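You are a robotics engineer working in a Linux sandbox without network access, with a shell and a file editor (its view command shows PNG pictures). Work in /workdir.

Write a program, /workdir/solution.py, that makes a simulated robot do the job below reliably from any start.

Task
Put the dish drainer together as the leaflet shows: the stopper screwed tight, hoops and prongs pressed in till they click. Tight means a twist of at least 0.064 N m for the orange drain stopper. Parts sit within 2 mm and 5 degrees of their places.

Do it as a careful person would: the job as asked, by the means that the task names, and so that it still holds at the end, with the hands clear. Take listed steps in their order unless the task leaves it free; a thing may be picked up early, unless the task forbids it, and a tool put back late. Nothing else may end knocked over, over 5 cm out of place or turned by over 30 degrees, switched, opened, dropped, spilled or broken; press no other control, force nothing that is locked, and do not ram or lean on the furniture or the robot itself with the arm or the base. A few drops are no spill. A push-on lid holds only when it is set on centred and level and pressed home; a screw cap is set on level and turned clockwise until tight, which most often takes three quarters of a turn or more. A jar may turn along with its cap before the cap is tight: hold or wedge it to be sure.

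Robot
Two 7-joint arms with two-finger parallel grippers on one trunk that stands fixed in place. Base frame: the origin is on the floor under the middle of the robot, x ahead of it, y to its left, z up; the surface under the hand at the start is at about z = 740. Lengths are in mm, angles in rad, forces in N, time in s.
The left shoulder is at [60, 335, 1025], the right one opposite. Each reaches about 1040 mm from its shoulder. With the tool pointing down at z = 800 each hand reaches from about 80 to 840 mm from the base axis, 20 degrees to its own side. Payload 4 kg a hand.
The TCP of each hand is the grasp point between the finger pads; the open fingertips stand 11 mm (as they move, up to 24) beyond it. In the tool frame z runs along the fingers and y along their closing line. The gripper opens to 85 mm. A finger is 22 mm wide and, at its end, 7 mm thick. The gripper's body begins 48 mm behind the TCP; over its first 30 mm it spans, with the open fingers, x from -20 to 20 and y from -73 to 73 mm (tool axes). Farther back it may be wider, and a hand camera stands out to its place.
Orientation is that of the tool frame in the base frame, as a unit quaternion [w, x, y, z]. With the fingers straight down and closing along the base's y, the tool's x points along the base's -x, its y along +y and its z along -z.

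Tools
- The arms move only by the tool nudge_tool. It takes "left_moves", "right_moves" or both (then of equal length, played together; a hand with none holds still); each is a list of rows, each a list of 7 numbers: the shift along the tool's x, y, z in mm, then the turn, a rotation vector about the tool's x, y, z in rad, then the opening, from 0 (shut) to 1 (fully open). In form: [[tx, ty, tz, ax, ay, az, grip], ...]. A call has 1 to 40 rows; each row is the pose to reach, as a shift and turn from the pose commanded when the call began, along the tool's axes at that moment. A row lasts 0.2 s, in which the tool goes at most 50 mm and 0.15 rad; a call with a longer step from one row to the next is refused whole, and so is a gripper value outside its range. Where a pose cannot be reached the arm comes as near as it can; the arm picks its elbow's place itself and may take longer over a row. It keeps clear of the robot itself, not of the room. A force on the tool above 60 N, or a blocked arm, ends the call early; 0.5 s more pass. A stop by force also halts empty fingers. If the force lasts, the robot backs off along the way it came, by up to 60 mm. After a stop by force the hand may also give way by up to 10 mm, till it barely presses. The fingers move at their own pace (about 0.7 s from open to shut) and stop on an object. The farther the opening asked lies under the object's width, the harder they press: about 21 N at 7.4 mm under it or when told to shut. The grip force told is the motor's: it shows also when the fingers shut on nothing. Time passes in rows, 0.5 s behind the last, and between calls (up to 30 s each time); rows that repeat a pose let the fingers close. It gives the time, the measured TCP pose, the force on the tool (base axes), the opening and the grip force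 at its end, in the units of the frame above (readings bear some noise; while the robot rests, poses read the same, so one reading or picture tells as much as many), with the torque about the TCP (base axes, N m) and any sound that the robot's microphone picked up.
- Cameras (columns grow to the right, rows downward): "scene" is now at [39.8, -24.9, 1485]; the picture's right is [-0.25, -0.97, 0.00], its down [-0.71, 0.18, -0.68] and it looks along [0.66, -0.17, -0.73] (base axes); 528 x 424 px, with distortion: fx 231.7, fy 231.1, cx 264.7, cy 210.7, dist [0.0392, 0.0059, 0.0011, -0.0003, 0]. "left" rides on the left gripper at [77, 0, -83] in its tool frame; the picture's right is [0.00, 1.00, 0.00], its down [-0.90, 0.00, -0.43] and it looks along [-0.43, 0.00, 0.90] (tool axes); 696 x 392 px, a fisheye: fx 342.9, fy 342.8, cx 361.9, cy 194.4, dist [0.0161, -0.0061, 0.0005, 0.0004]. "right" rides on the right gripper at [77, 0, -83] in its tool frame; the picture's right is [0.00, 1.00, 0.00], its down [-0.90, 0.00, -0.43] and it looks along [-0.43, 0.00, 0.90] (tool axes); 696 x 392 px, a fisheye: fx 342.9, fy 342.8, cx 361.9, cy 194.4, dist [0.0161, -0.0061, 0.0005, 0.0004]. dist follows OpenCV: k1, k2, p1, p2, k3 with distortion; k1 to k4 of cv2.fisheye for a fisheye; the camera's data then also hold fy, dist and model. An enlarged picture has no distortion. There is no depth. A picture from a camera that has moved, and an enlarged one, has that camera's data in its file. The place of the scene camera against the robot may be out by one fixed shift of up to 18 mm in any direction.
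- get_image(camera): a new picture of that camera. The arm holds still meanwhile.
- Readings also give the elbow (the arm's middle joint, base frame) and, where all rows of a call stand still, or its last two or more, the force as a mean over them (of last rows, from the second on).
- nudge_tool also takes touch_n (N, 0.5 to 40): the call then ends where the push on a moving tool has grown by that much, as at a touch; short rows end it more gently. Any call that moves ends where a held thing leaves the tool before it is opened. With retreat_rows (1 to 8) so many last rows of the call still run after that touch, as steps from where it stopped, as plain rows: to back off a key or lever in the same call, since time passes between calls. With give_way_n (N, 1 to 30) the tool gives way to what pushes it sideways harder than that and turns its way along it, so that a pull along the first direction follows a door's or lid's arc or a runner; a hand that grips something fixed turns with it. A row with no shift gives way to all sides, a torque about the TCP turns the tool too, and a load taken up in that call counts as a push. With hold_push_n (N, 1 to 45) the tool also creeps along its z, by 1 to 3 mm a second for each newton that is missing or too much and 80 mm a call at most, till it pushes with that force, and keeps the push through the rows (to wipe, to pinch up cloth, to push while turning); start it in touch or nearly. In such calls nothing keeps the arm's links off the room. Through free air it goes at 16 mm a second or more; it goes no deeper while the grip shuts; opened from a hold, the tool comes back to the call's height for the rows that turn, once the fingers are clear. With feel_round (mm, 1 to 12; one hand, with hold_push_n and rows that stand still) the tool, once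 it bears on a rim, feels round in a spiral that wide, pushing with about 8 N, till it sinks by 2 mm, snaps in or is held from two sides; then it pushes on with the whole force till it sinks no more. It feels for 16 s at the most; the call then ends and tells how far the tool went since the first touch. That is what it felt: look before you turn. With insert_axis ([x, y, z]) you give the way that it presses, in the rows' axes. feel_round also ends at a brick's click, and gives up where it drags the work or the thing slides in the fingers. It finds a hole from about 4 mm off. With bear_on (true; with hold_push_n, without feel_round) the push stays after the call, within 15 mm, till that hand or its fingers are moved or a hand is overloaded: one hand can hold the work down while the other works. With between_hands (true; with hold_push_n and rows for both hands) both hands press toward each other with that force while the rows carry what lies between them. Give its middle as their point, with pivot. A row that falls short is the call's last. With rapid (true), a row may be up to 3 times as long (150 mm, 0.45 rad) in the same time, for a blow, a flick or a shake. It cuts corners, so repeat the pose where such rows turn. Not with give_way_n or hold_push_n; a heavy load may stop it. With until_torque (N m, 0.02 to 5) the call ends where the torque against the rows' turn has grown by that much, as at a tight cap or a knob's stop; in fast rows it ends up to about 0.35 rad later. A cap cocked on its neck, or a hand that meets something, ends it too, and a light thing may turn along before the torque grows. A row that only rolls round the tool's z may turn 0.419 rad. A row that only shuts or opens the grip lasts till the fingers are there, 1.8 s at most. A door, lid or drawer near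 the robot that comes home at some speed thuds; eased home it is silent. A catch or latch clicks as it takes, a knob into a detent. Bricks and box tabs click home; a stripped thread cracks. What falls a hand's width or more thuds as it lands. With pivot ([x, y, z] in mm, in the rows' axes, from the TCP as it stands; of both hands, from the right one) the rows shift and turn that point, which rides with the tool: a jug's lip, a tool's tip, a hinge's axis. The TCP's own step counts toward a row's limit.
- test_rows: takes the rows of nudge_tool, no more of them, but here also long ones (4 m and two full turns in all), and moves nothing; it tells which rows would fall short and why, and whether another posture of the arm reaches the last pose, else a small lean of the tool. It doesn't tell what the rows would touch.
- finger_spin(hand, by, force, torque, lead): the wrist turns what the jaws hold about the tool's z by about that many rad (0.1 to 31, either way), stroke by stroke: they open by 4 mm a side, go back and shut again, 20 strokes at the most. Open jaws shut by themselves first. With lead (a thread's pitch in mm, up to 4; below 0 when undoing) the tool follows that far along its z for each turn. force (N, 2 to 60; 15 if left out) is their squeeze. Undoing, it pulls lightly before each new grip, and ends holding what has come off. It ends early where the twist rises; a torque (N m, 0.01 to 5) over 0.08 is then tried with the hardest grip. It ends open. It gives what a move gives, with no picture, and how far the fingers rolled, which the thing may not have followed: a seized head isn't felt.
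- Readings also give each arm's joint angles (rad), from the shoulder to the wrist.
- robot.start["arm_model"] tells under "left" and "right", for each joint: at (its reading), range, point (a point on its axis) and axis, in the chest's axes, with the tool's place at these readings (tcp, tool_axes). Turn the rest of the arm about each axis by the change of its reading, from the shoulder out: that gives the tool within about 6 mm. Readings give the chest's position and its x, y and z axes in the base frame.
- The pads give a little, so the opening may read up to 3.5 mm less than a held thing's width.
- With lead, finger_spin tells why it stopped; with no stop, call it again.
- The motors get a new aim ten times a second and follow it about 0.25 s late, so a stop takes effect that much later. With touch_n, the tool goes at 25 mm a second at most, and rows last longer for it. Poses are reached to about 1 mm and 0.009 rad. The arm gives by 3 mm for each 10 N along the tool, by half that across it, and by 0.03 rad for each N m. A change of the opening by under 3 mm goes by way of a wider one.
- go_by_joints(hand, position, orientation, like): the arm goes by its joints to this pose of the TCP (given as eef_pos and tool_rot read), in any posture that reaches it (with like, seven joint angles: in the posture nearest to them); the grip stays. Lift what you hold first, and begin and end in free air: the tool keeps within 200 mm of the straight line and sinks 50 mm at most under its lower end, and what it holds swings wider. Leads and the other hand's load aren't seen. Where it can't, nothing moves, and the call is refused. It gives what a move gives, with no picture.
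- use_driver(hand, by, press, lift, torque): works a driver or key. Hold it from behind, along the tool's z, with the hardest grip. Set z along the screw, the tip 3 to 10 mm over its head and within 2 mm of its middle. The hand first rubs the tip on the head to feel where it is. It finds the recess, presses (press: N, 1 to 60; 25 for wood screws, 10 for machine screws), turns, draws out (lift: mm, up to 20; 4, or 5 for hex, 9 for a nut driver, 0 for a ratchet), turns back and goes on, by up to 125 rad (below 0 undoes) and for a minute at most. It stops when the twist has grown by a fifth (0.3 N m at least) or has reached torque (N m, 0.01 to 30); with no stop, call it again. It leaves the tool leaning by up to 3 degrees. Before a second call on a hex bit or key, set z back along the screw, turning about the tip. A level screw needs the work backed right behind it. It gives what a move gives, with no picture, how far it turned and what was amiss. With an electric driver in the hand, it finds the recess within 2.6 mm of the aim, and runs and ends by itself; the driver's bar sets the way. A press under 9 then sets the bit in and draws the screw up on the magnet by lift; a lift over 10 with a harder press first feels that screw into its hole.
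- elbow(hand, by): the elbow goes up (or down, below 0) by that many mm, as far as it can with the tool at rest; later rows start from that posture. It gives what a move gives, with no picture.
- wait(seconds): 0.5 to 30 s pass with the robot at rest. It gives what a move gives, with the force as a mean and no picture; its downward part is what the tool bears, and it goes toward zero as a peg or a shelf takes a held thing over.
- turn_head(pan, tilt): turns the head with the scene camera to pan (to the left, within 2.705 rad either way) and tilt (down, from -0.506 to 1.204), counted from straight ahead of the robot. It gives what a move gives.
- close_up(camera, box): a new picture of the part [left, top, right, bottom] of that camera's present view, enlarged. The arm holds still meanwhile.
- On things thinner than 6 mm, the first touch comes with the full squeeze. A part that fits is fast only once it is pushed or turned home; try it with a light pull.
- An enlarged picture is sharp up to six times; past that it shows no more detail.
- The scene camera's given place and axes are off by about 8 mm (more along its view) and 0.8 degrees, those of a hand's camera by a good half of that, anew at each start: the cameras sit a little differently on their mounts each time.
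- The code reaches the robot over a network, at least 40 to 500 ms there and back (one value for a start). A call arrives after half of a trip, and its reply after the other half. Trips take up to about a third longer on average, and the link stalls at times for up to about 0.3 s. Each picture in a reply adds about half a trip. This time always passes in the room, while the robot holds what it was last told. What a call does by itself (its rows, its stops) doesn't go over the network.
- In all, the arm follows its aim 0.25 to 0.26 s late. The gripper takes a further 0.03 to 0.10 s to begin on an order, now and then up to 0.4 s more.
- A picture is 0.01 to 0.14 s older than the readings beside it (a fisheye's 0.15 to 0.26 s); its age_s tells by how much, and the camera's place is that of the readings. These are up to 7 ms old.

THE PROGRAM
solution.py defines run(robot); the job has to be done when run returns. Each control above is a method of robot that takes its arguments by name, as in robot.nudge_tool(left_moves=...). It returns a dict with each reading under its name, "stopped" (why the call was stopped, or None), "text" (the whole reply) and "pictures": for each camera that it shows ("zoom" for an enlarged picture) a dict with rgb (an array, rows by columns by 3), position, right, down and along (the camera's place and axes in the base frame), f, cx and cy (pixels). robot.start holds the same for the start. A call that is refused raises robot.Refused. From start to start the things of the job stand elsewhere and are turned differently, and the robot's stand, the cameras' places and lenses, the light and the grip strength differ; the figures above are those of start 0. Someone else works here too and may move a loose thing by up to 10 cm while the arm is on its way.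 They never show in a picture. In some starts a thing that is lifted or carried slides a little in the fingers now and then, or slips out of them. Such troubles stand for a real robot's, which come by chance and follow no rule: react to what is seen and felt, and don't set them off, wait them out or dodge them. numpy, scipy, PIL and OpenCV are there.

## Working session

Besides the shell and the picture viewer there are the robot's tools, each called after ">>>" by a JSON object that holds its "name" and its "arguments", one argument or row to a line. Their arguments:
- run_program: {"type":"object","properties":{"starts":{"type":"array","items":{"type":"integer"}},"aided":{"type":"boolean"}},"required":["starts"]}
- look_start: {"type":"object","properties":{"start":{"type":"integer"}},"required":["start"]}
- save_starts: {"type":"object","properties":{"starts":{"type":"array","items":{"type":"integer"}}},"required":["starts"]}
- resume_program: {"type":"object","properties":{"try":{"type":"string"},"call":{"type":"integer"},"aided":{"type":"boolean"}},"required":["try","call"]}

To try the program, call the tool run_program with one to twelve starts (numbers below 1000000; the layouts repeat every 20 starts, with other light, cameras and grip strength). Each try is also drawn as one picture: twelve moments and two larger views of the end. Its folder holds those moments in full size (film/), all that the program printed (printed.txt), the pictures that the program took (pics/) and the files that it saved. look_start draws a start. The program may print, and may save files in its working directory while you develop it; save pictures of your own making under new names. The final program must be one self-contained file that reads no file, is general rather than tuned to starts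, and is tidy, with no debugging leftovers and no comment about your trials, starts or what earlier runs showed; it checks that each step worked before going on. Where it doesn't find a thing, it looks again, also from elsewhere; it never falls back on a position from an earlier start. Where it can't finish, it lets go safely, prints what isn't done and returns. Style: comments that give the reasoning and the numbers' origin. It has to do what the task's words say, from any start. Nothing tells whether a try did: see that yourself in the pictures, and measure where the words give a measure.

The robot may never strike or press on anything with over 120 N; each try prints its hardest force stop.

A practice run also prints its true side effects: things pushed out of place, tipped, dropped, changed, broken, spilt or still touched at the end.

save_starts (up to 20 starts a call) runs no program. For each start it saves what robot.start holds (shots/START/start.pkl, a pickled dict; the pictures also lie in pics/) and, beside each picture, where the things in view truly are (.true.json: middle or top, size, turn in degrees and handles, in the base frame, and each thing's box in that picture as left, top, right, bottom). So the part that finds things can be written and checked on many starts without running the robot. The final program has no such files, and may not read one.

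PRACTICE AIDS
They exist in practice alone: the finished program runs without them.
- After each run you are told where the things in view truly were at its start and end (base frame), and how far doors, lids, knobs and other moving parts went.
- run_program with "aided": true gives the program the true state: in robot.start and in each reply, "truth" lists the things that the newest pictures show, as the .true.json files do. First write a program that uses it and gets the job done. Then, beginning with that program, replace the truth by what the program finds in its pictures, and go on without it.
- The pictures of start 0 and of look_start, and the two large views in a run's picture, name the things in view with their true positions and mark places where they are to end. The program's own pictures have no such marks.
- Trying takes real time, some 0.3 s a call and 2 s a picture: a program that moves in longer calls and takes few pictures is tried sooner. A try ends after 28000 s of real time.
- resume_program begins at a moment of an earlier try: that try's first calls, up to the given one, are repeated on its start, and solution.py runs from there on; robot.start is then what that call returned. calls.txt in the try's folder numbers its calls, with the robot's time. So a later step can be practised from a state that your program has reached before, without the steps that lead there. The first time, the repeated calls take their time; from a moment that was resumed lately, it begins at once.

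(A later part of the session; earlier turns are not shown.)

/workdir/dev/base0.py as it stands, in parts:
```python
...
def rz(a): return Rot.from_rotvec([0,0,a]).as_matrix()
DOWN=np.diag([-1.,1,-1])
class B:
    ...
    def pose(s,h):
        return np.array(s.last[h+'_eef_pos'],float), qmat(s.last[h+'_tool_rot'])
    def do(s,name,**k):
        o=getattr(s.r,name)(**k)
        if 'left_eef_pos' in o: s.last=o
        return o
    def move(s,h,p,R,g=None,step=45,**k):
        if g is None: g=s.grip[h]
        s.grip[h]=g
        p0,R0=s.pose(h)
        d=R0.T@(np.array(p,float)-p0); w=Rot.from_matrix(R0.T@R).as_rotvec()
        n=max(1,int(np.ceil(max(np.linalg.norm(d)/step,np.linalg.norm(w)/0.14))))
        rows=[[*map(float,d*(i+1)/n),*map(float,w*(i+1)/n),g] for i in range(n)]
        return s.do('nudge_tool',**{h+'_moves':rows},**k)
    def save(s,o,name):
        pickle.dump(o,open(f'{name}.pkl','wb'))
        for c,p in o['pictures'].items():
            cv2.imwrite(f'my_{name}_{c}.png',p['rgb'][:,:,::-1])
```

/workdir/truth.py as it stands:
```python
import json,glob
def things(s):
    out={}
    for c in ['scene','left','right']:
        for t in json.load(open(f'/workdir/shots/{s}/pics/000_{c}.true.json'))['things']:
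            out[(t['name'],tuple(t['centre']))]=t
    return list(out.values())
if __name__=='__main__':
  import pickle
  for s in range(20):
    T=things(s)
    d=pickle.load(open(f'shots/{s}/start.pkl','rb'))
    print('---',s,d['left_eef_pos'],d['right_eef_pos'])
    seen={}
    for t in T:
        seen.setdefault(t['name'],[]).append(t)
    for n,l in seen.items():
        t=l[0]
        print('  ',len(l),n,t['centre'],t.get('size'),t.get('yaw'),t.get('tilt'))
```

>>> {"name": "run_program", "arguments": {
  "starts": [3],
  "aided": true
}}

```text
start 3: the program ran to its end; ended at 14 s after 13 calls; force stops 0; side effects: none; picture: runs/002_start3/film.png
truly, at the start (base frame, mm): teal drainer base middle [391.0, -167.0, 751.0], turned 86.0 degrees; white cutlery holder middle [516.0, -391.0, 785.0], turned 72.0 degrees; orange cutlery divider middle [379.0, -424.0, 793.0], turned -88.0 degrees; white plate hoop middle [447.0, 266.0, 791.0], turned -76.0 degrees; white plate hoop middle [457.0, 225.0, 791.0], turned -76.0 degrees; white plate hoop middle [466.0, 185.0, 791.0], turned -76.0 degrees; white plate hoop middle [476.0, 144.0, 791.0], turned -76.0 degrees; white plate hoop middle [486.0, 103.0, 791.0], turned -76.0 degrees; white plate hoop middle [496.0, 62.0, 791.0], turned -76.0 degrees; orange glass prong middle [358.0, 229.0, 797.0], turned 104.0 degrees; orange glass prong middle [372.0, 171.0, 797.0], turned 104.0 degrees; orange glass prong middle [386.0, 113.0, 797.0], turned 104.0 degrees; orange glass prong middle [400.0, 54.0, 797.0], turned 104.0 degrees; orange drain stopper middle [411.0, -423.0, 763.0], turned 82.0 degrees; dish cloth middle [416.0, 494.0, 740.0], its own corners [[289.0, 624.0, 741.0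], [284.0, 375.0, 741.0], [537.0, 368.0, 741.0], [541.0, 617.0, 741.0]], 100% lying open; hoop board middle [437.0, 156.0, 750.0], turned -76.0 degrees
truly, at the end (base frame, mm): teal drainer base middle [391.0, -167.0, 751.0], turned 86.0 degrees; white cutlery holder middle [516.0, -391.0, 785.0], turned 72.0 degrees; orange cutlery divider middle [379.0, -424.0, 793.0], turned -88.0 degrees; white plate hoop middle [447.0, 266.0, 791.0], turned -76.0 degrees; white plate hoop middle [457.0, 225.0, 791.0], turned -76.0 degrees; white plate hoop middle [466.0, 185.0, 791.0], turned -76.0 degrees; white plate hoop middle [476.0, 144.0, 791.0], turned -76.0 degrees; white plate hoop middle [486.0, 103.0, 791.0], turned -76.0 degrees; white plate hoop middle [496.0, 62.0, 791.0], turned -76.0 degrees; orange glass prong middle [358.0, 229.0, 797.0], turned 104.0 degrees; orange glass prong middle [372.0, 171.0, 797.0], turned 104.0 degrees; orange glass prong middle [386.0, 113.0, 797.0], turned 104.0 degrees; orange glass prong middle [400.0, 54.0, 797.0], turned 104.0 degrees; orange drain stopper middle [411.0, -423.0, 763.0], turned 82.0 degrees; dish drainer leaflet middle [810.0, -115.0, 873.0], turned -103.0 degrees; dish cloth middle [416.0, 494.0, 740.0], its own corners [[289.0, 624.0, 741.0], [284.0, 375.0, 741.0], [537.0, 368.0, 741.0], [541.0, 617.0, 741.0]], 100% lying open
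t: 5.6
left_eef_pos: [485.5, 357.7, 1026.2]
left_tool_rot: [0.0, 0.0, 1.0, 0.0]
left_wrist_force: [0.1, 0.3, 0.1]
left_torque: [0.0, 0.03, 0.0]
left_finger_gap: 85.5
left_finger_force: 0.1
left_joint angles: [0.396, 0.332, 0.642, 1.578, -0.204, 1.299, -2.866]
left_elbow: [191.0, 281.7, 1419.3]
right_eef_pos: [301.8, -498.5, 1099.5]
right_tool_rot: [0.0, 0.0, 1.0, 0.0]
right_wrist_force: [0.8, 0.0, -0.7]
right_torque: [-0.02, 0.0, 0.0]
right_finger_gap: 85.2
right_finger_force: 0.0
right_joint angles: [-1.7, 0.719, -2.033, 1.703, 0.644, 1.765, 2.827]
right_elbow: [10.2, -597.9, 1341.5]
right joints allow a turn about the tool's z of: [6.283, -0.524]
chest position: [-0.0, 0.0, 1024.8]
chest axes: [[1.0, 0.0, 0.0], [0.0, 1.0, 0.0], [0.0, 0.0, 1.0]]
head pan, tilt: [-0.18, 1.028]
dict_keys(['stopped', 'text', 't', 'left_eef_pos', 'left_tool_rot', 'left_wrist_force', 'left_torque', 'left_finger_gap', 'left_finger_force', 'left_joint angles', 'left_elbow', 'right_eef_pos', 'right_tool_rot', 'right_wrist_force', 'right_torque', 'right_finger_gap', 'right_finger_force', 'right_joint angles', 'right_elbow', "right joints allow a turn about the tool's z of", 'chest position', 'chest axes', 'head pan, tilt', 'truth', 'pictures']) dict_keys([])
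taken
3.65 times; it has an f, cx and cy of its own
t: 11.8
left_eef_pos: [485.4, 357.7, 1026.2]
left_tool_rot: [0.0, 0.0, 1.0, 0.0]
left_wrist_force: [0.3, -0.3, -0.8]
left_torque: [0.0, 0.0, -0.02]
left_finger_gap: 85.5
left_finger_force: 0.0
left_joint angles: [0.396, 0.332, 0.642, 1.58, -0.204, 1.299, -2.866]
left_elbow: [191.0, 281.7, 1419.3]
right_eef_pos: [558.6, -109.5, 950.5]
right_tool_rot: [0.365, 0.0, 0.931, 0.001]
right_wrist_force: [0.9, 0.0, 0.4]
right_torque: [0.04, 0.01, 0.01]
right_finger_gap: 85.2
right_finger_force: 0.1
right_joint angles: [0.028, 0.545, -0.869, 2.023, 1.592, 0.843, 1.194]
right_elbow: [273.4, -331.4, 1390.1]
right joints allow a turn about the tool's z of: [4.189, -1.745]
chest position: [-0.0, 0.0, 1024.8]
chest axes: [[1.0, 0.0001, 0.0], [-0.0001, 1.0, 0.0], [0.0, 0.0, 1.0]]
head pan, tilt: [-0.18, 1.028]
2.70 times; it has an f, cx and cy of its own
```

```bash
cd /workdir; ls -R runs/002_start3; cat runs/002_start3/calls.txt
```

```text
runs/002_start3:
calls.txt
film
film.png
h0.pkl
hleaf0.pkl
hleaf1.pkl
hleaf2.pkl
hleaf3.pkl
leaf.pkl
leaf0.pkl
leaf1.pkl
leaf2.pkl
leaf3.pkl
my_h0_right.png
my_hleaf0_zoom.png
my_hleaf1_zoom.png
my_hleaf2_zoom.png
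my_hleaf3_zoom.png
my_leaf0_zoom.png
my_leaf1_zoom.png
my_leaf2_zoom.png
my_leaf3_zoom.png
my_leaf_zoom.png
my_s0_scene.png
pics
printed.txt
s0.pkl
solution.py

runs/002_start3/film:
00_0s.png
01_0s.png
02_6s.png
03_6s.png
04_6s.png
05_6s.png
06_6s.png
07_12s.png
08_12s.png
09_12s.png
10_14s.png
11_14s.png

runs/002_start3/pics:
000_left.json
000_left.png
000_right.json
000_right.png
000_scene.json
000_scene.png
003_scene.json
003_scene.png
004_zoom.json
004_zoom.png
005_zoom.json
005_zoom.png
006_zoom.json
006_zoom.png
007_zoom.json
007_zoom.png
008_zoom.json
008_zoom.png
011_right.json
011_right.png
012_zoom.json
012_zoom.png
013_zoom.json
013_zoom.png
014_zoom.json
014_zoom.png
015_zoom.json
015_zoom.png
1 5.6 s nudge_tool
2 5.9 s get_image
3 6.3 s close_up
4 6.8 s close_up
5 7.2 s close_up
6 7.7 s close_up
7 8.1 s close_up
8 11.8 s nudge_tool
9 12.1 s get_image
10 12.5 s close_up
11 12.9 s close_up
12 13.4 s close_up
13 13.9 s close_up
```

View /workdir/runs/002_start3/my_leaf_zoom.png

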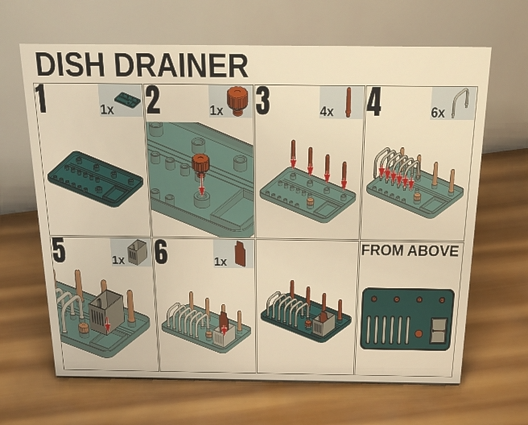

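View /workdir/runs/002_start3/my_h0_right.png

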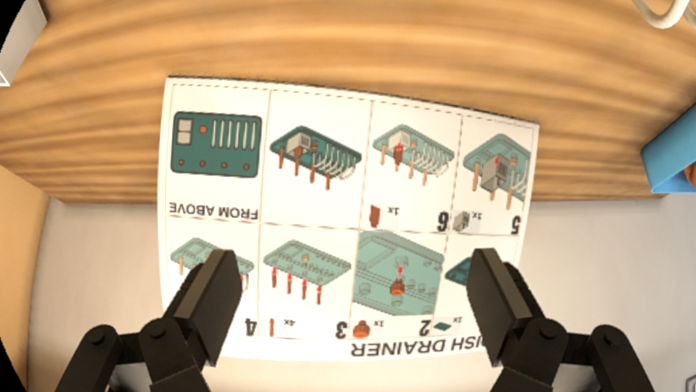

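```bash
cd /workdir/runs/002_start3; python3 -c "
import cv2,numpy as np
a=[cv2.imread(f'my_leaf{i}_zoom.png') for i in range(4)]
print([x.shape for x in a])
cv2.imwrite('/workdir/pics/t.png',np.vstack([np.hstack(a[:2]),np.hstack(a[2:])]))
a=[cv2.imread(f'my_hleaf{i}_zoom.png')[::-1,::-1] for i in range(4)]
print([x.shape for x in a])
cv2.imwrite('/workdir/pics/t2.png',np.hstack([a[1],a[0]]))
"
```

```text
[(425, 528, 3), (425, 528, 3), (425, 528, 3), (425, 528, 3)]
[(696, 696, 3), (696, 696, 3), (696, 696, 3), (696, 696, 3)]
```

View /workdir/pics/t.png

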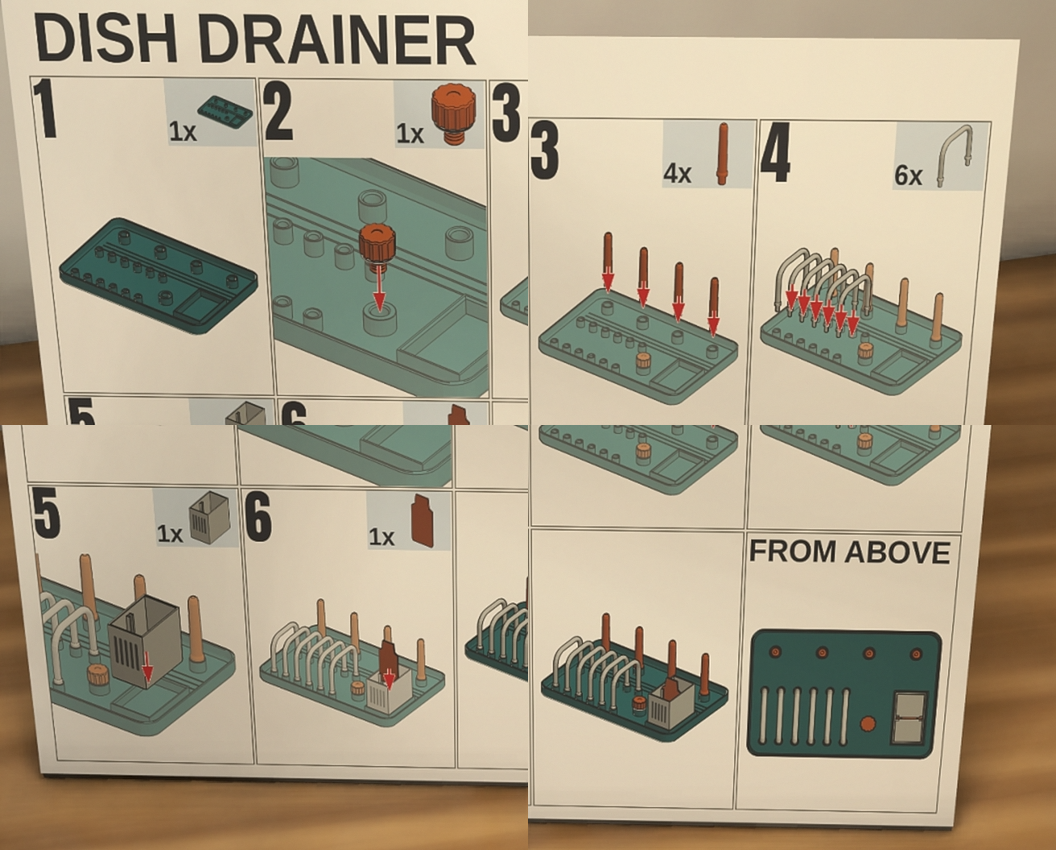

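View /workdir/pics/t2.png

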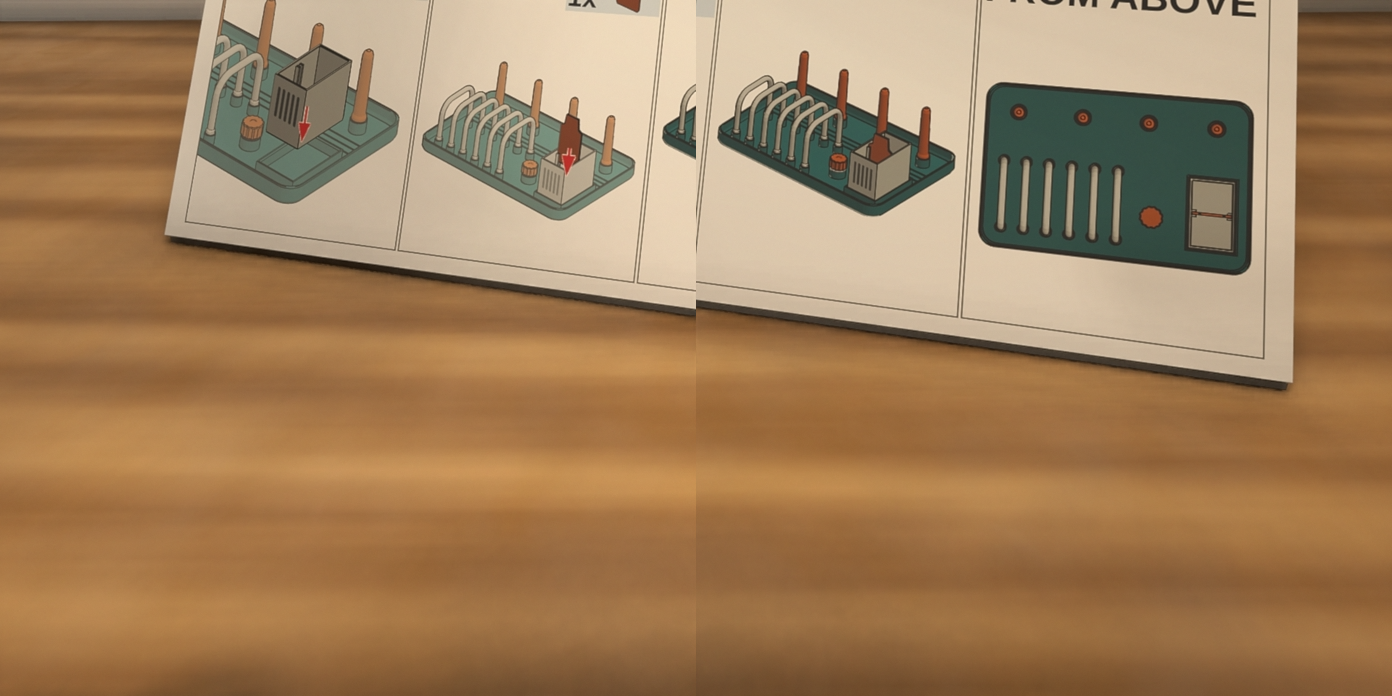

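```bash
cd /workdir; cat runs/002_start3/pics/012_zoom.json; echo; cat runs/002_start3/pics/011_right.json; echo; cat >> dev/base0.py <<'E'

CAM_P=np.array([77.,0,-83]); CAM_A=np.array([-0.4307,0,0.9025])
def unit(v): v=np.array(v,float); return v/np.linalg.norm(v)
def project(p,X):
    d=np.atleast_2d(X)-p['position']
    c=np.stack([d@p['right'],d@p['down'],d@p['along']],-1)
    fy=p.get('fy',p['f'])
    if p.get('model')=='fisheye':
        r=np.hypot(c[:,0],c[:,1]); th=np.arctan2(r,c[:,2]); k=p['dist']
        td=th*(1+k[0]*th**2+k[1]*th**4+k[2]*th**6+k[3]*th**8); s=td/np.maximum(r,1e-9)
        return np.stack([p['f']*c[:,0]*s+p['cx'],fy*c[:,1]*s+p['cy']],-1)
    x,y=c[:,0]/c[:,2],c[:,1]/c[:,2]
    if p.get('model')=='radial':
        k1,k2,p1,p2,k3=p['dist']; r2=x*x+y*y; s=1+k1*r2+k2*r2*r2+k3*r2**3
        x,y=x*s+2*p1*x*y+p2*(r2+2*x*x),y*s+p1*(r2+2*y*y)+2*p2*x*y
    return np.stack([p['f']*x+p['cx'],fy*y+p['cy']],-1)
def view_pose(target,az,el,dist,lift=0.25):
    # camera looks at target along azimuth az, el below horizontal
    pitch=(np.pi/2-el)-np.arcsin(0.4307)+lift
    R=rz(az)@Rot.from_rotvec([0,-pitch,0]).as_matrix()@DOWN
    d=np.array([np.cos(az)*np.cos(el),np.sin(az)*np.cos(el),-np.sin(el)])
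    return np.array(target)-d*dist-R@CAM_P,R
def zoom(b,h,X,half,name):
    o=b.do('get_image',camera=h); b.save(o,name)
    u,v=project(o['pictures'][h],X)[0]
    o=b.do('close_up',camera=h,box=[int(max(0,u-half)),int(max(0,v-half)),int(min(696,u+half)),int(min(392,v+half))]); o['pose']=b.pose(h); b.save(o,name+'z')
def truth(o,name): return [t for t in o['truth'] if name in t['name']]
E
cat dev/base0.py > solution.py; cat >> solution.py <<'E'
def run(robot):
    b=B(robot); s=robot.start
    base=np.array(truth(s,'base')[0]['centre']); 
    o=b.move('left',[350,500,1100],DOWN)
    b.move('right',*view_pose(base,0,np.pi/2,330,0)); zoom(b,'right',base,180,'base')
    for i,d in enumerate([(40,70),(40,-60),(-50,-60),(-50,70)]):
        c=base+[d[0],d[1],0]
        b.move('right',*view_pose(c,0,np.pi/2,220,0.1)); zoom(b,'right',c,95,f'base{i}')
    c=base+[40,70,0]
    b.move('right',*view_pose(c,0,0.7,230)); zoom(b,'right',c,95,f'baseside')
    c=np.array([496.0, 62.0, 791.0])
    b.move('right',[400,-150,950],DOWN)
    b.move('right',*view_pose(c,np.radians(104),0.35,260,0.)); zoom(b,'right',c,80,f'hoop'); print(b.last['text'])
    c=np.array([400.0, 54.0, 797.0]); zoom(b,'right',c,80,f'prong')
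    b.move('right',[400,-150,1000],DOWN)
    c=np.array([516.0, -391.0, 800.0])
    b.move('right',*view_pose(c,0,np.pi/2,220,0.)); zoom(b,'right',c,80,f'holder')
    b.move('right',*view_pose(c,-0.3,0.8,250,0.1)); zoom(b,'right',c,80,f'holder2')
    c=np.array([385.0, -424.0, 790.0])
    b.move('right',*view_pose(c,0,0.6,230,0.)); zoom(b,'right',c,80,f'div')
    b.move('right',[300,-300,1000],DOWN)
    c=np.array([411.0, -423.0, 763.0])
    b.move('right',*view_pose(c,-1.5,0.5,230,0.)); zoom(b,'right',c,50,f'stop')
E
```

```text
{"position": [445.9, -108.8, 959.2], "right": [0.0032, 1.0, 0.0012], "down": [0.3694, -0.0023, 0.9293], "along": [0.9293, -0.0025, -0.3694], "f": 857.8, "cx": 673.6, "cy": 656.0, "age_s": 0.188}
{"position": [446.0, -108.7, 959.2], "right": [0.0034, 1.0, 0.0012], "down": [0.3694, -0.0024, 0.9293], "along": [0.9293, -0.0027, -0.3694], "f": 342.9, "cx": 361.9, "cy": 194.4, "fy": 342.8, "dist": [0.0161, -0.0061, 0.0005, 0.0004], "model": "fisheye", "age_s": 0.217}
```

>>> {"name": "run_program", "arguments": {
  "starts": [3],
  "aided": true
}}

```text
start 3: the program ran to its end; ended at 48 s after 39 calls; force stops 0; side effects: none; picture: runs/003_start3/film.png
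truly, at the start (base frame, mm): teal drainer base middle [391.0, -167.0, 751.0], turned 86.0 degrees; white cutlery holder middle [516.0, -391.0, 785.0], turned 72.0 degrees; orange cutlery divider middle [379.0, -424.0, 793.0], turned -88.0 degrees; white plate hoop middle [447.0, 266.0, 791.0], turned -76.0 degrees; white plate hoop middle [457.0, 225.0, 791.0], turned -76.0 degrees; white plate hoop middle [466.0, 185.0, 791.0], turned -76.0 degrees; white plate hoop middle [476.0, 144.0, 791.0], turned -76.0 degrees; white plate hoop middle [486.0, 103.0, 791.0], turned -76.0 degrees; white plate hoop middle [496.0, 62.0, 791.0], turned -76.0 degrees; orange glass prong middle [358.0, 229.0, 797.0], turned 104.0 degrees; orange glass prong middle [372.0, 171.0, 797.0], turned 104.0 degrees; orange glass prong middle [386.0, 113.0, 797.0], turned 104.0 degrees; orange glass prong middle [400.0, 54.0, 797.0], turned 104.0 degrees; orange drain stopper middle [411.0, -423.0, 763.0], turned 82.0 degrees; dish cloth middle [416.0, 494.0, 740.0], its own corners [[289.0, 624.0, 741.0], [284.0, 375.0, 741.0], [537.0, 368.0, 741.0], [541.0, 617.0, 741.0]], 100% lying open; hoop board middle [437.0, 156.0, 750.0], turned -76.0 degrees
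truly, at the end (base frame, mm): teal drainer base middle [391.0, -167.0, 751.0], turned 86.0 degrees; white cutlery holder middle [516.0, -391.0, 785.0], turned 72.0 degrees; orange cutlery divider middle [379.0, -424.0, 793.0], turned -88.0 degrees; white plate hoop middle [447.0, 266.0, 791.0], turned -76.0 degrees; white plate hoop middle [457.0, 225.0, 791.0], turned -76.0 degrees; white plate hoop middle [466.0, 185.0, 791.0], turned -76.0 degrees; white plate hoop middle [476.0, 144.0, 791.0], turned -76.0 degrees; white plate hoop middle [486.0, 103.0, 791.0], turned -76.0 degrees; white plate hoop middle [496.0, 62.0, 791.0], turned -76.0 degrees; orange glass prong middle [358.0, 229.0, 797.0], turned 104.0 degrees; orange glass prong middle [372.0, 171.0, 797.0], turned 104.0 degrees; orange glass prong middle [386.0, 113.0, 797.0], turned 104.0 degrees; orange glass prong middle [400.0, 54.0, 797.0], turned 104.0 degrees; orange drain stopper middle [411.0, -423.0, 763.0], turned 82.0 degrees; fittings board middle [440.0, -457.0, 754.0], turned -88.0 degrees; dish cloth middle [416.0, 494.0, 740.0], its own corners [[289.0, 624.0, 741.0], [284.0, 375.0, 741.0], [537.0, 368.0, 741.0], [541.0, 617.0, 741.0]], 100% lying open
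t: 25.1
left_eef_pos: [350.6, 501.5, 1100.7]
left_tool_rot: [0.0, 0.0, 1.0, 0.0]
left_wrist_force: [-0.2, 0.0, 0.0]
left_torque: [0.0, -0.04, 0.03]
left_finger_gap: 85.5
left_finger_force: 0.2
left_joint angles: [0.188, 0.054, 0.778, 1.642, -0.038, 1.461, -2.548]
left_elbow: [90.3, 332.0, 1442.9]
right_eef_pos: [494.4, -88.0, 894.4]
right_tool_rot: [0.187, -0.578, 0.758, 0.236]
right_wrist_force: [-0.4, -0.4, -0.4]
right_torque: [0.01, -0.02, -0.03]
right_finger_gap: 85.2
right_finger_force: 0.0
right_joint angles: [-0.41, 1.744, -2.178, 1.819, 1.485, 1.599, 3.061]
right_elbow: [434.5, -509.3, 955.2]
right hand out of reach, approached as far as the arm can: row 11 (row 11: joint 7 at its end (1 is at the shoulder); short by 9.0 mm and 0.087 rad)
right joints allow a turn about the tool's z of: [6.283, 0.0]
chest position: [-0.0, 0.0, 1024.8]
chest axes: [[1.0, 0.0, 0.0], [0.0, 1.0, 0.0], [0.0, 0.0, 1.0]]
head pan, tilt: [-0.18, 1.028]
```

```bash
cd /workdir; cat > dev/mont.py <<'E'
import sys,cv2,numpy as np
def mont(files,cols,size=None,out='/workdir/pics/t.png'):
    ims=[cv2.imread(f) if isinstance(f,str) else f for f in files]
    if size: ims=[cv2.resize(i,None,fx=size/max(i.shape[:2]),fy=size/max(i.shape[:2]),interpolation=cv2.INTER_AREA) for i in ims]
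    H=max(i.shape[0] for i in ims); W=max(i.shape[1] for i in ims)
    rows=(len(ims)+cols-1)//cols
    M=np.zeros((rows*H,cols*W,3),np.uint8)
    for k,i in enumerate(ims): M[k//cols*H:k//cols*H+i.shape[0],k%cols*W:k%cols*W+i.shape[1]]=i
    cv2.imwrite(out,M)
if __name__=='__main__':
    mont(sys.argv[3:],int(sys.argv[1]),int(sys.argv[2]))
E
cd runs/003_start3; python3 ../../dev/mont.py 3 0 my_basez_zoom.png my_base[0-3]z_zoom.png my_basesidez_zoom.png; cp ../../pics/t.png ../../pics/t2.png;  python3 ../../dev/mont.py 3 0 my_hoopz_zoom.png my_prongz_zoom.png my_holderz_zoom.png my_holder2z_zoom.png my_divz_zoom.png my_stopz_zoom.png
```

```text
(no output)
```

View /workdir/pics/t2.png

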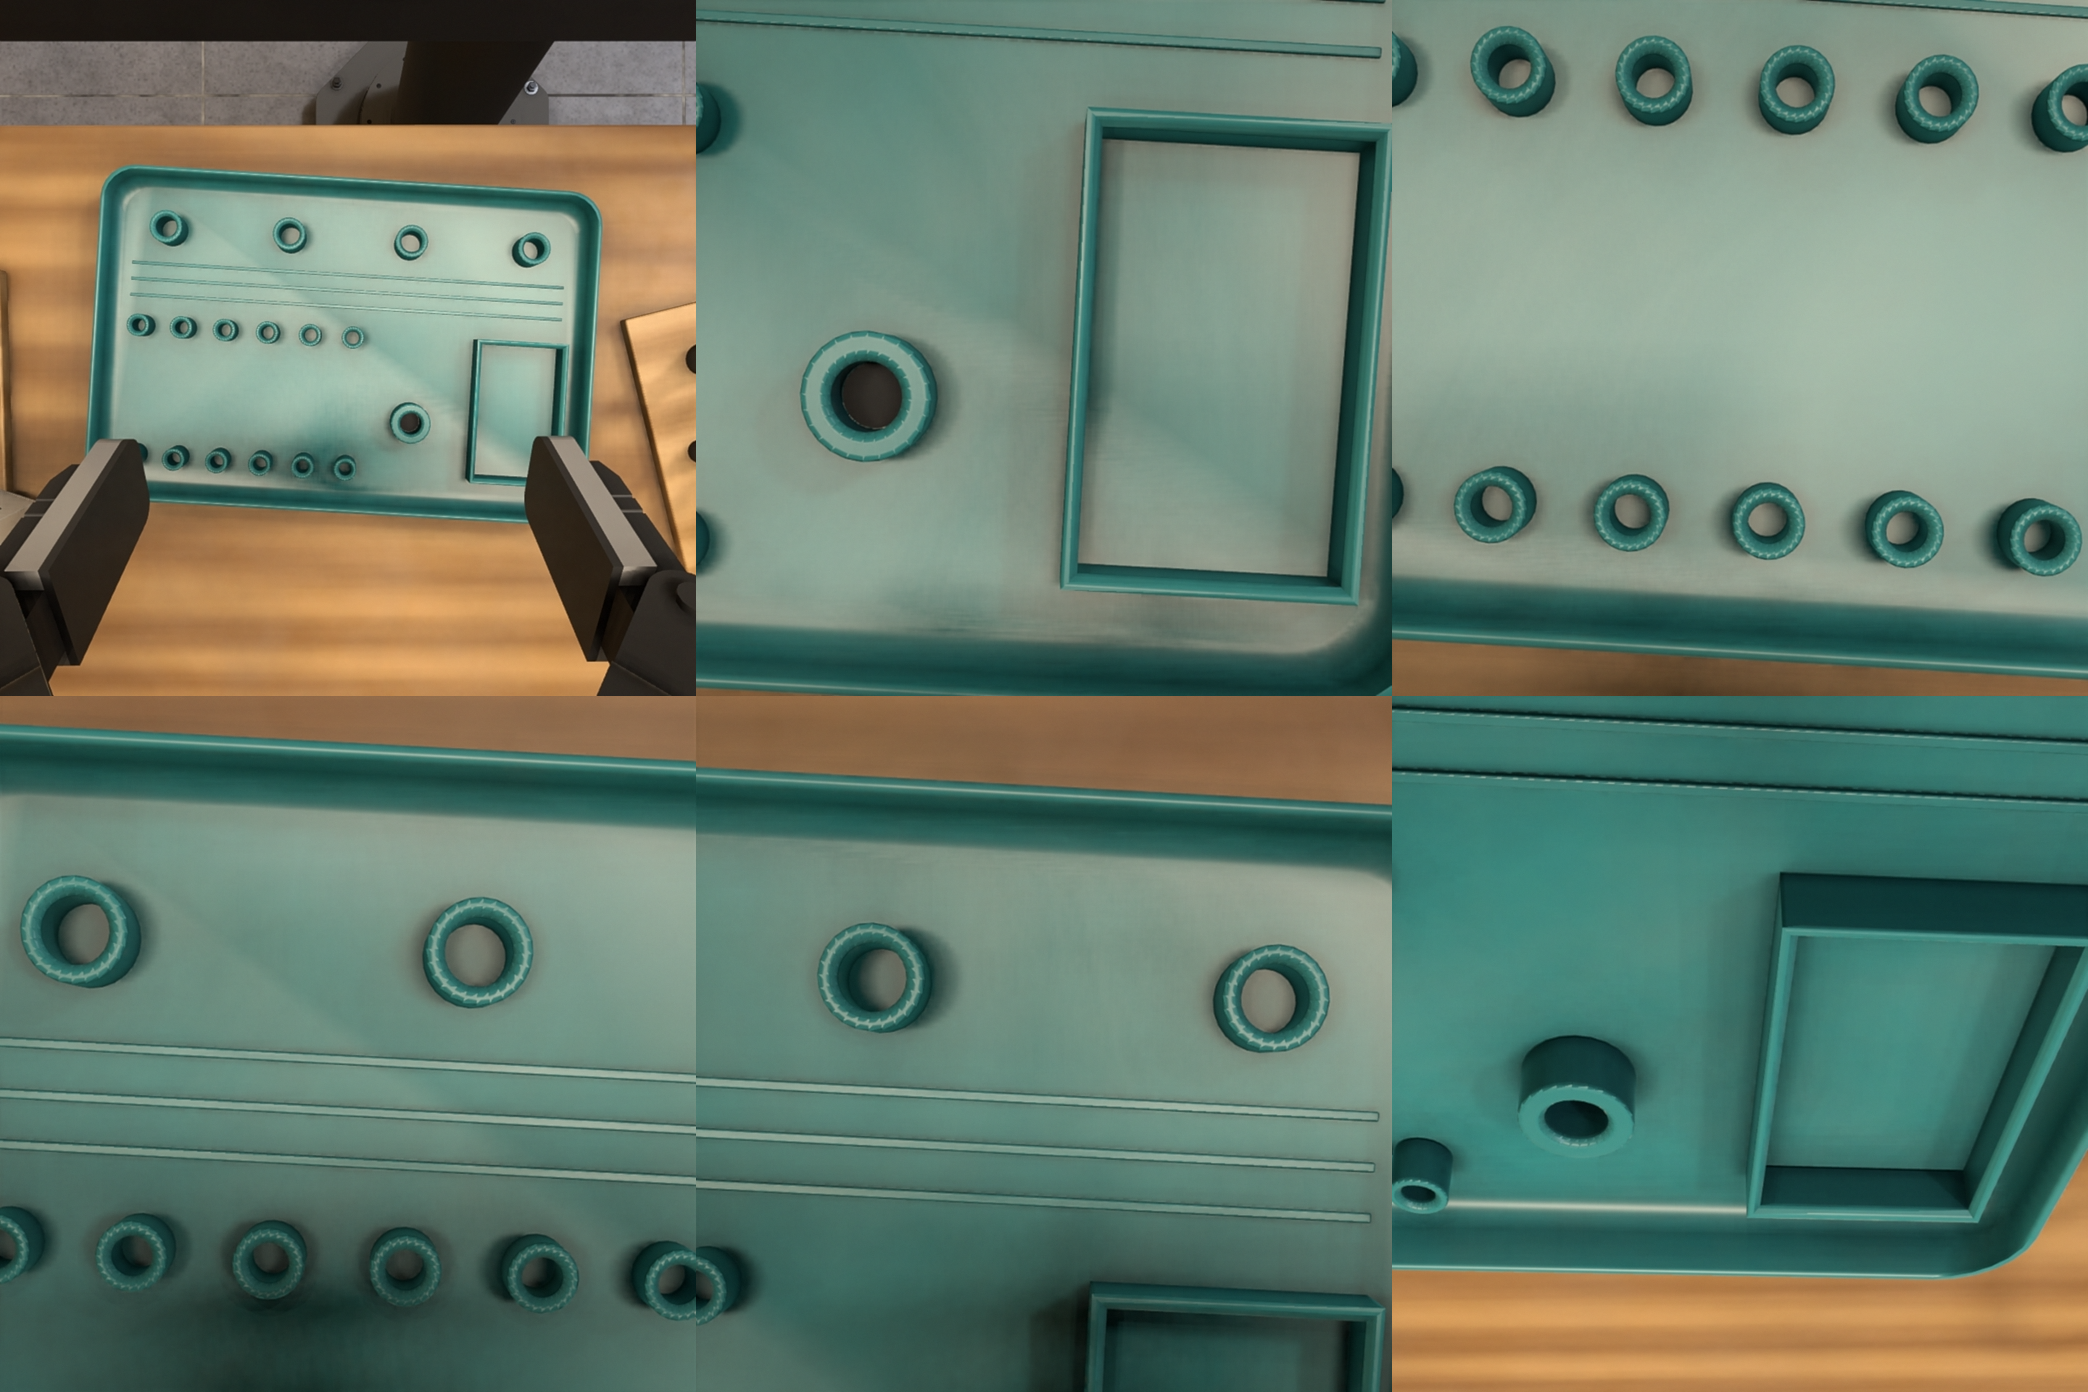

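View /workdir/pics/t.png

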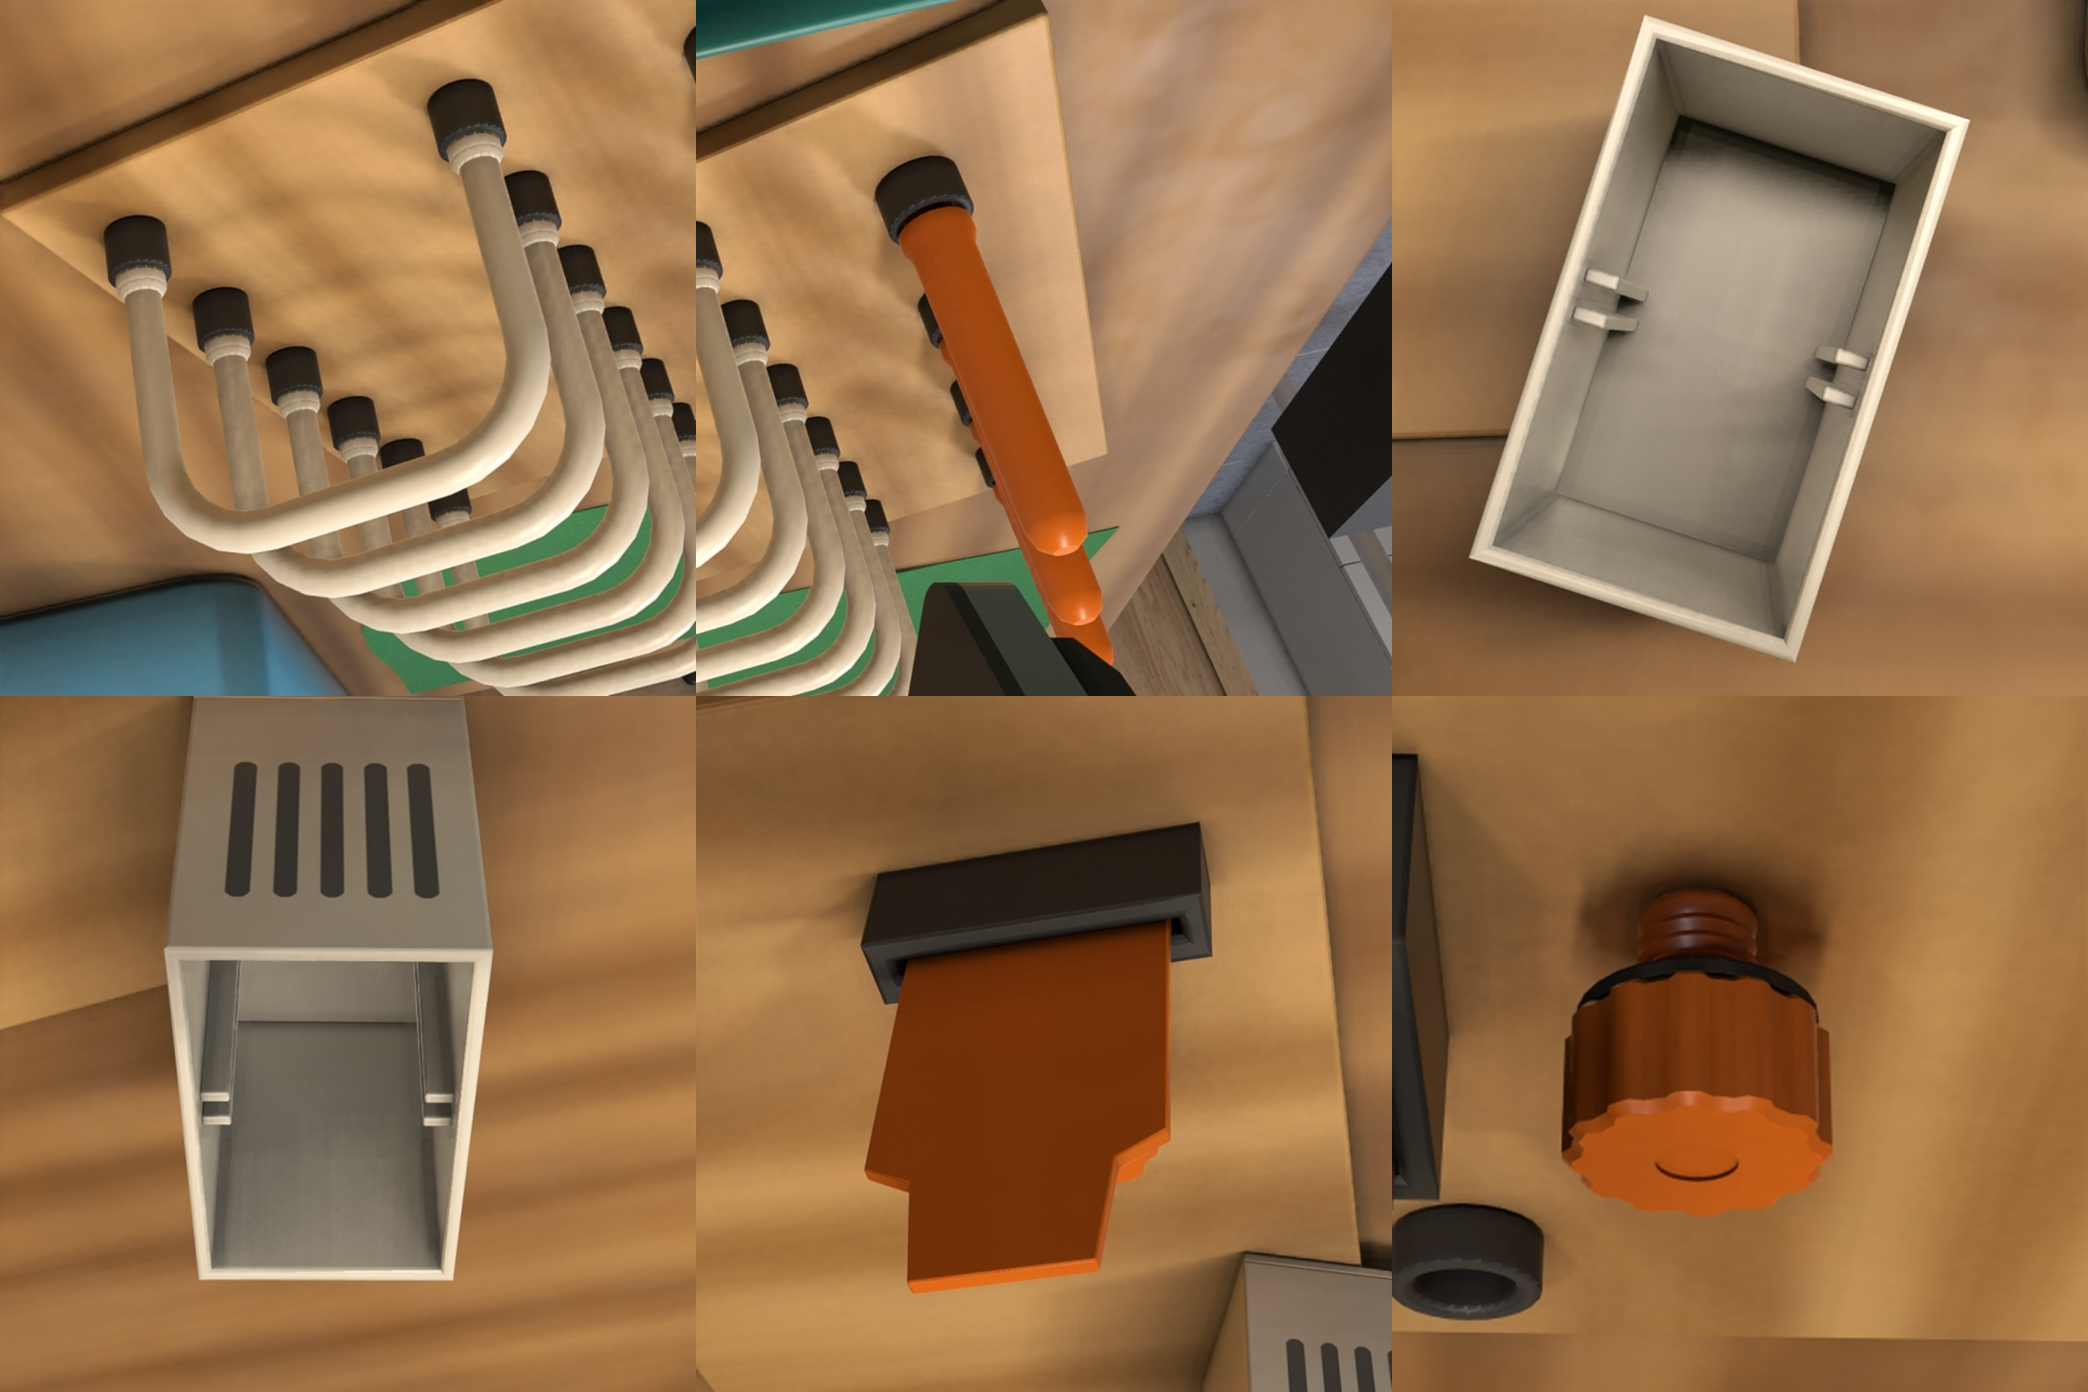

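```bash
cd /workdir/runs/003_start3; python3 ../../dev/mont.py 2 0 film/05* film/11* my_base_right.png my_hoop_right.png; python3 -c "
import cv2;print(cv2.imread('film.png').shape, cv2.imread('/workdir/pics/t.png').shape)"
```

```text
(1000, 1280, 3) (800, 1392, 3)
```

View /workdir/runs/003_start3/film.png

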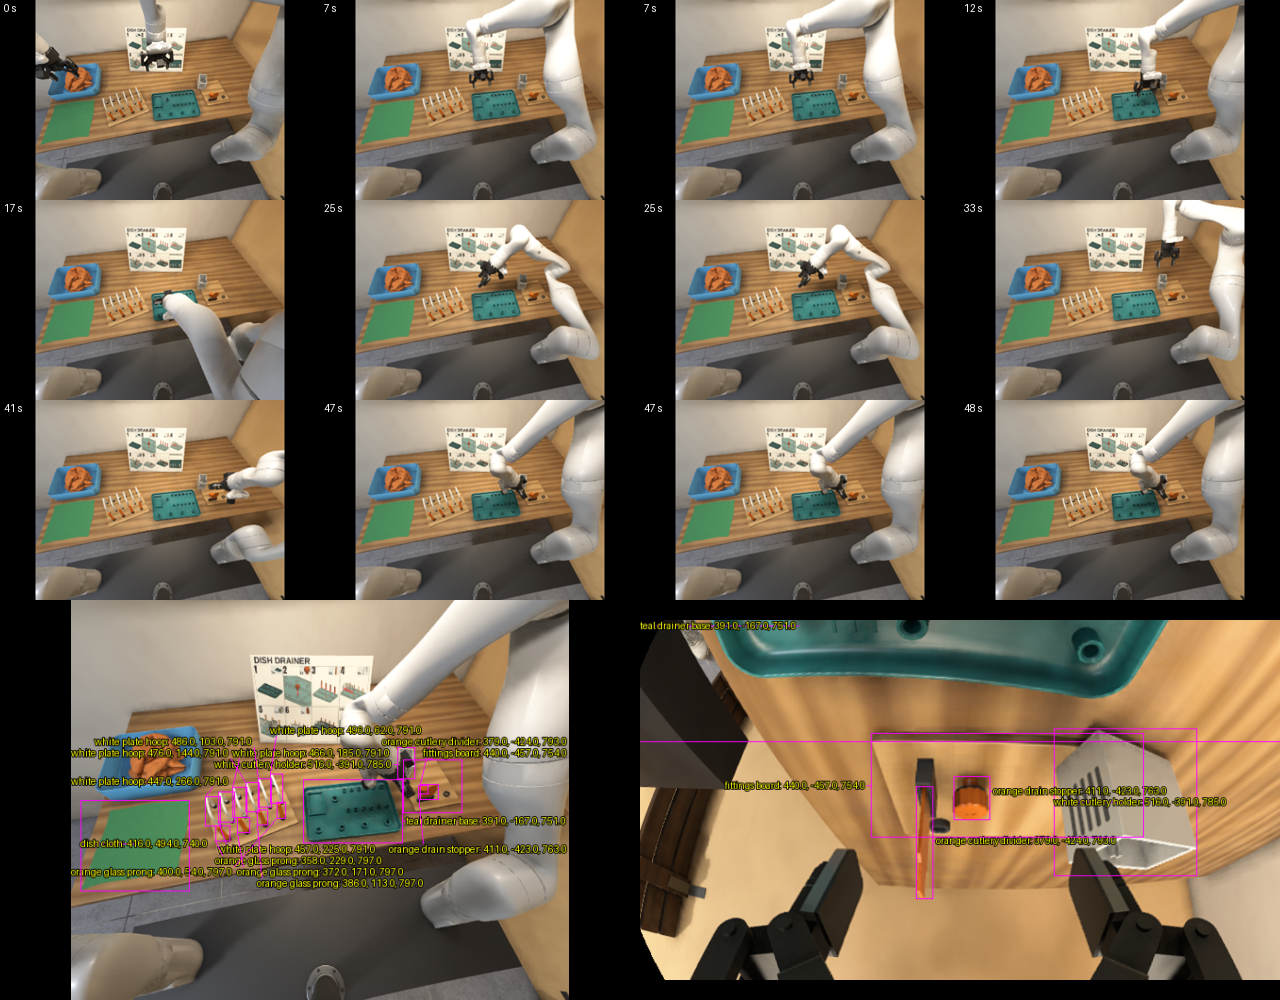

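```bash
cd /workdir
cat dev/base0.py > solution.py; cat >> solution.py <<'E'
def run(robot):
    b=B(robot); s=robot.start
    t=truth(s,'base')[0]; base=np.array(t['centre']); Rb=rz(np.radians(t['yaw']))
    o=b.move('left',[350,500,1100],DOWN)
    k=0
    for yaw,tilt in [(0,0),(-45,0.3),(-90,0),(-135,-0.2),(-180,0),(-180,-0.45),(-225,0.2),(-270,0)]:
        R=rz(np.radians(yaw))@Rot.from_rotvec([0,-tilt,0]).as_matrix()@DOWN
        d=R@np.array([-0.25,0,0.968])
        p=base-d*270-R@CAM_P
        b.move('right',p,R); print(yaw,b.last['right_joint angles'],b.last['right_elbow'],np.round(b.pose('right')[0]-p,1))
        zoom(b,'right',base,190,f'v{k}')
        for j,l in enumerate([(-90,-35,5),(80,-35,5),(-75,70,5),(75,70,5)]):
            zoom(b,'right',base+Rb@np.array(l),70,f'v{k}_{j}')
        k+=1
    b.move('right',[450,-100,950],rz(-np.pi/2*2)@DOWN)
    for k,(yaw,g) in enumerate([(-180,1),(-90,1),(-90,0.3),(-90,0.0)]):
        b.move('right',[450,-100,950],rz(np.radians(yaw))@DOWN,g)
        b.move('right',[450,-100,950],rz(np.radians(yaw))@DOWN,g)
        if k==0:
            b.move('left',*view_pose([450,-100,1020],-np.pi/2,0.0,420,0.0)); print(b.last['text'])
        zoom(b,'left',np.array([450,-100,1020]),110,f'g{k}'); print(b.last['right_finger_gap'],b.pose('right'))
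E
```

```text
(no output)
```

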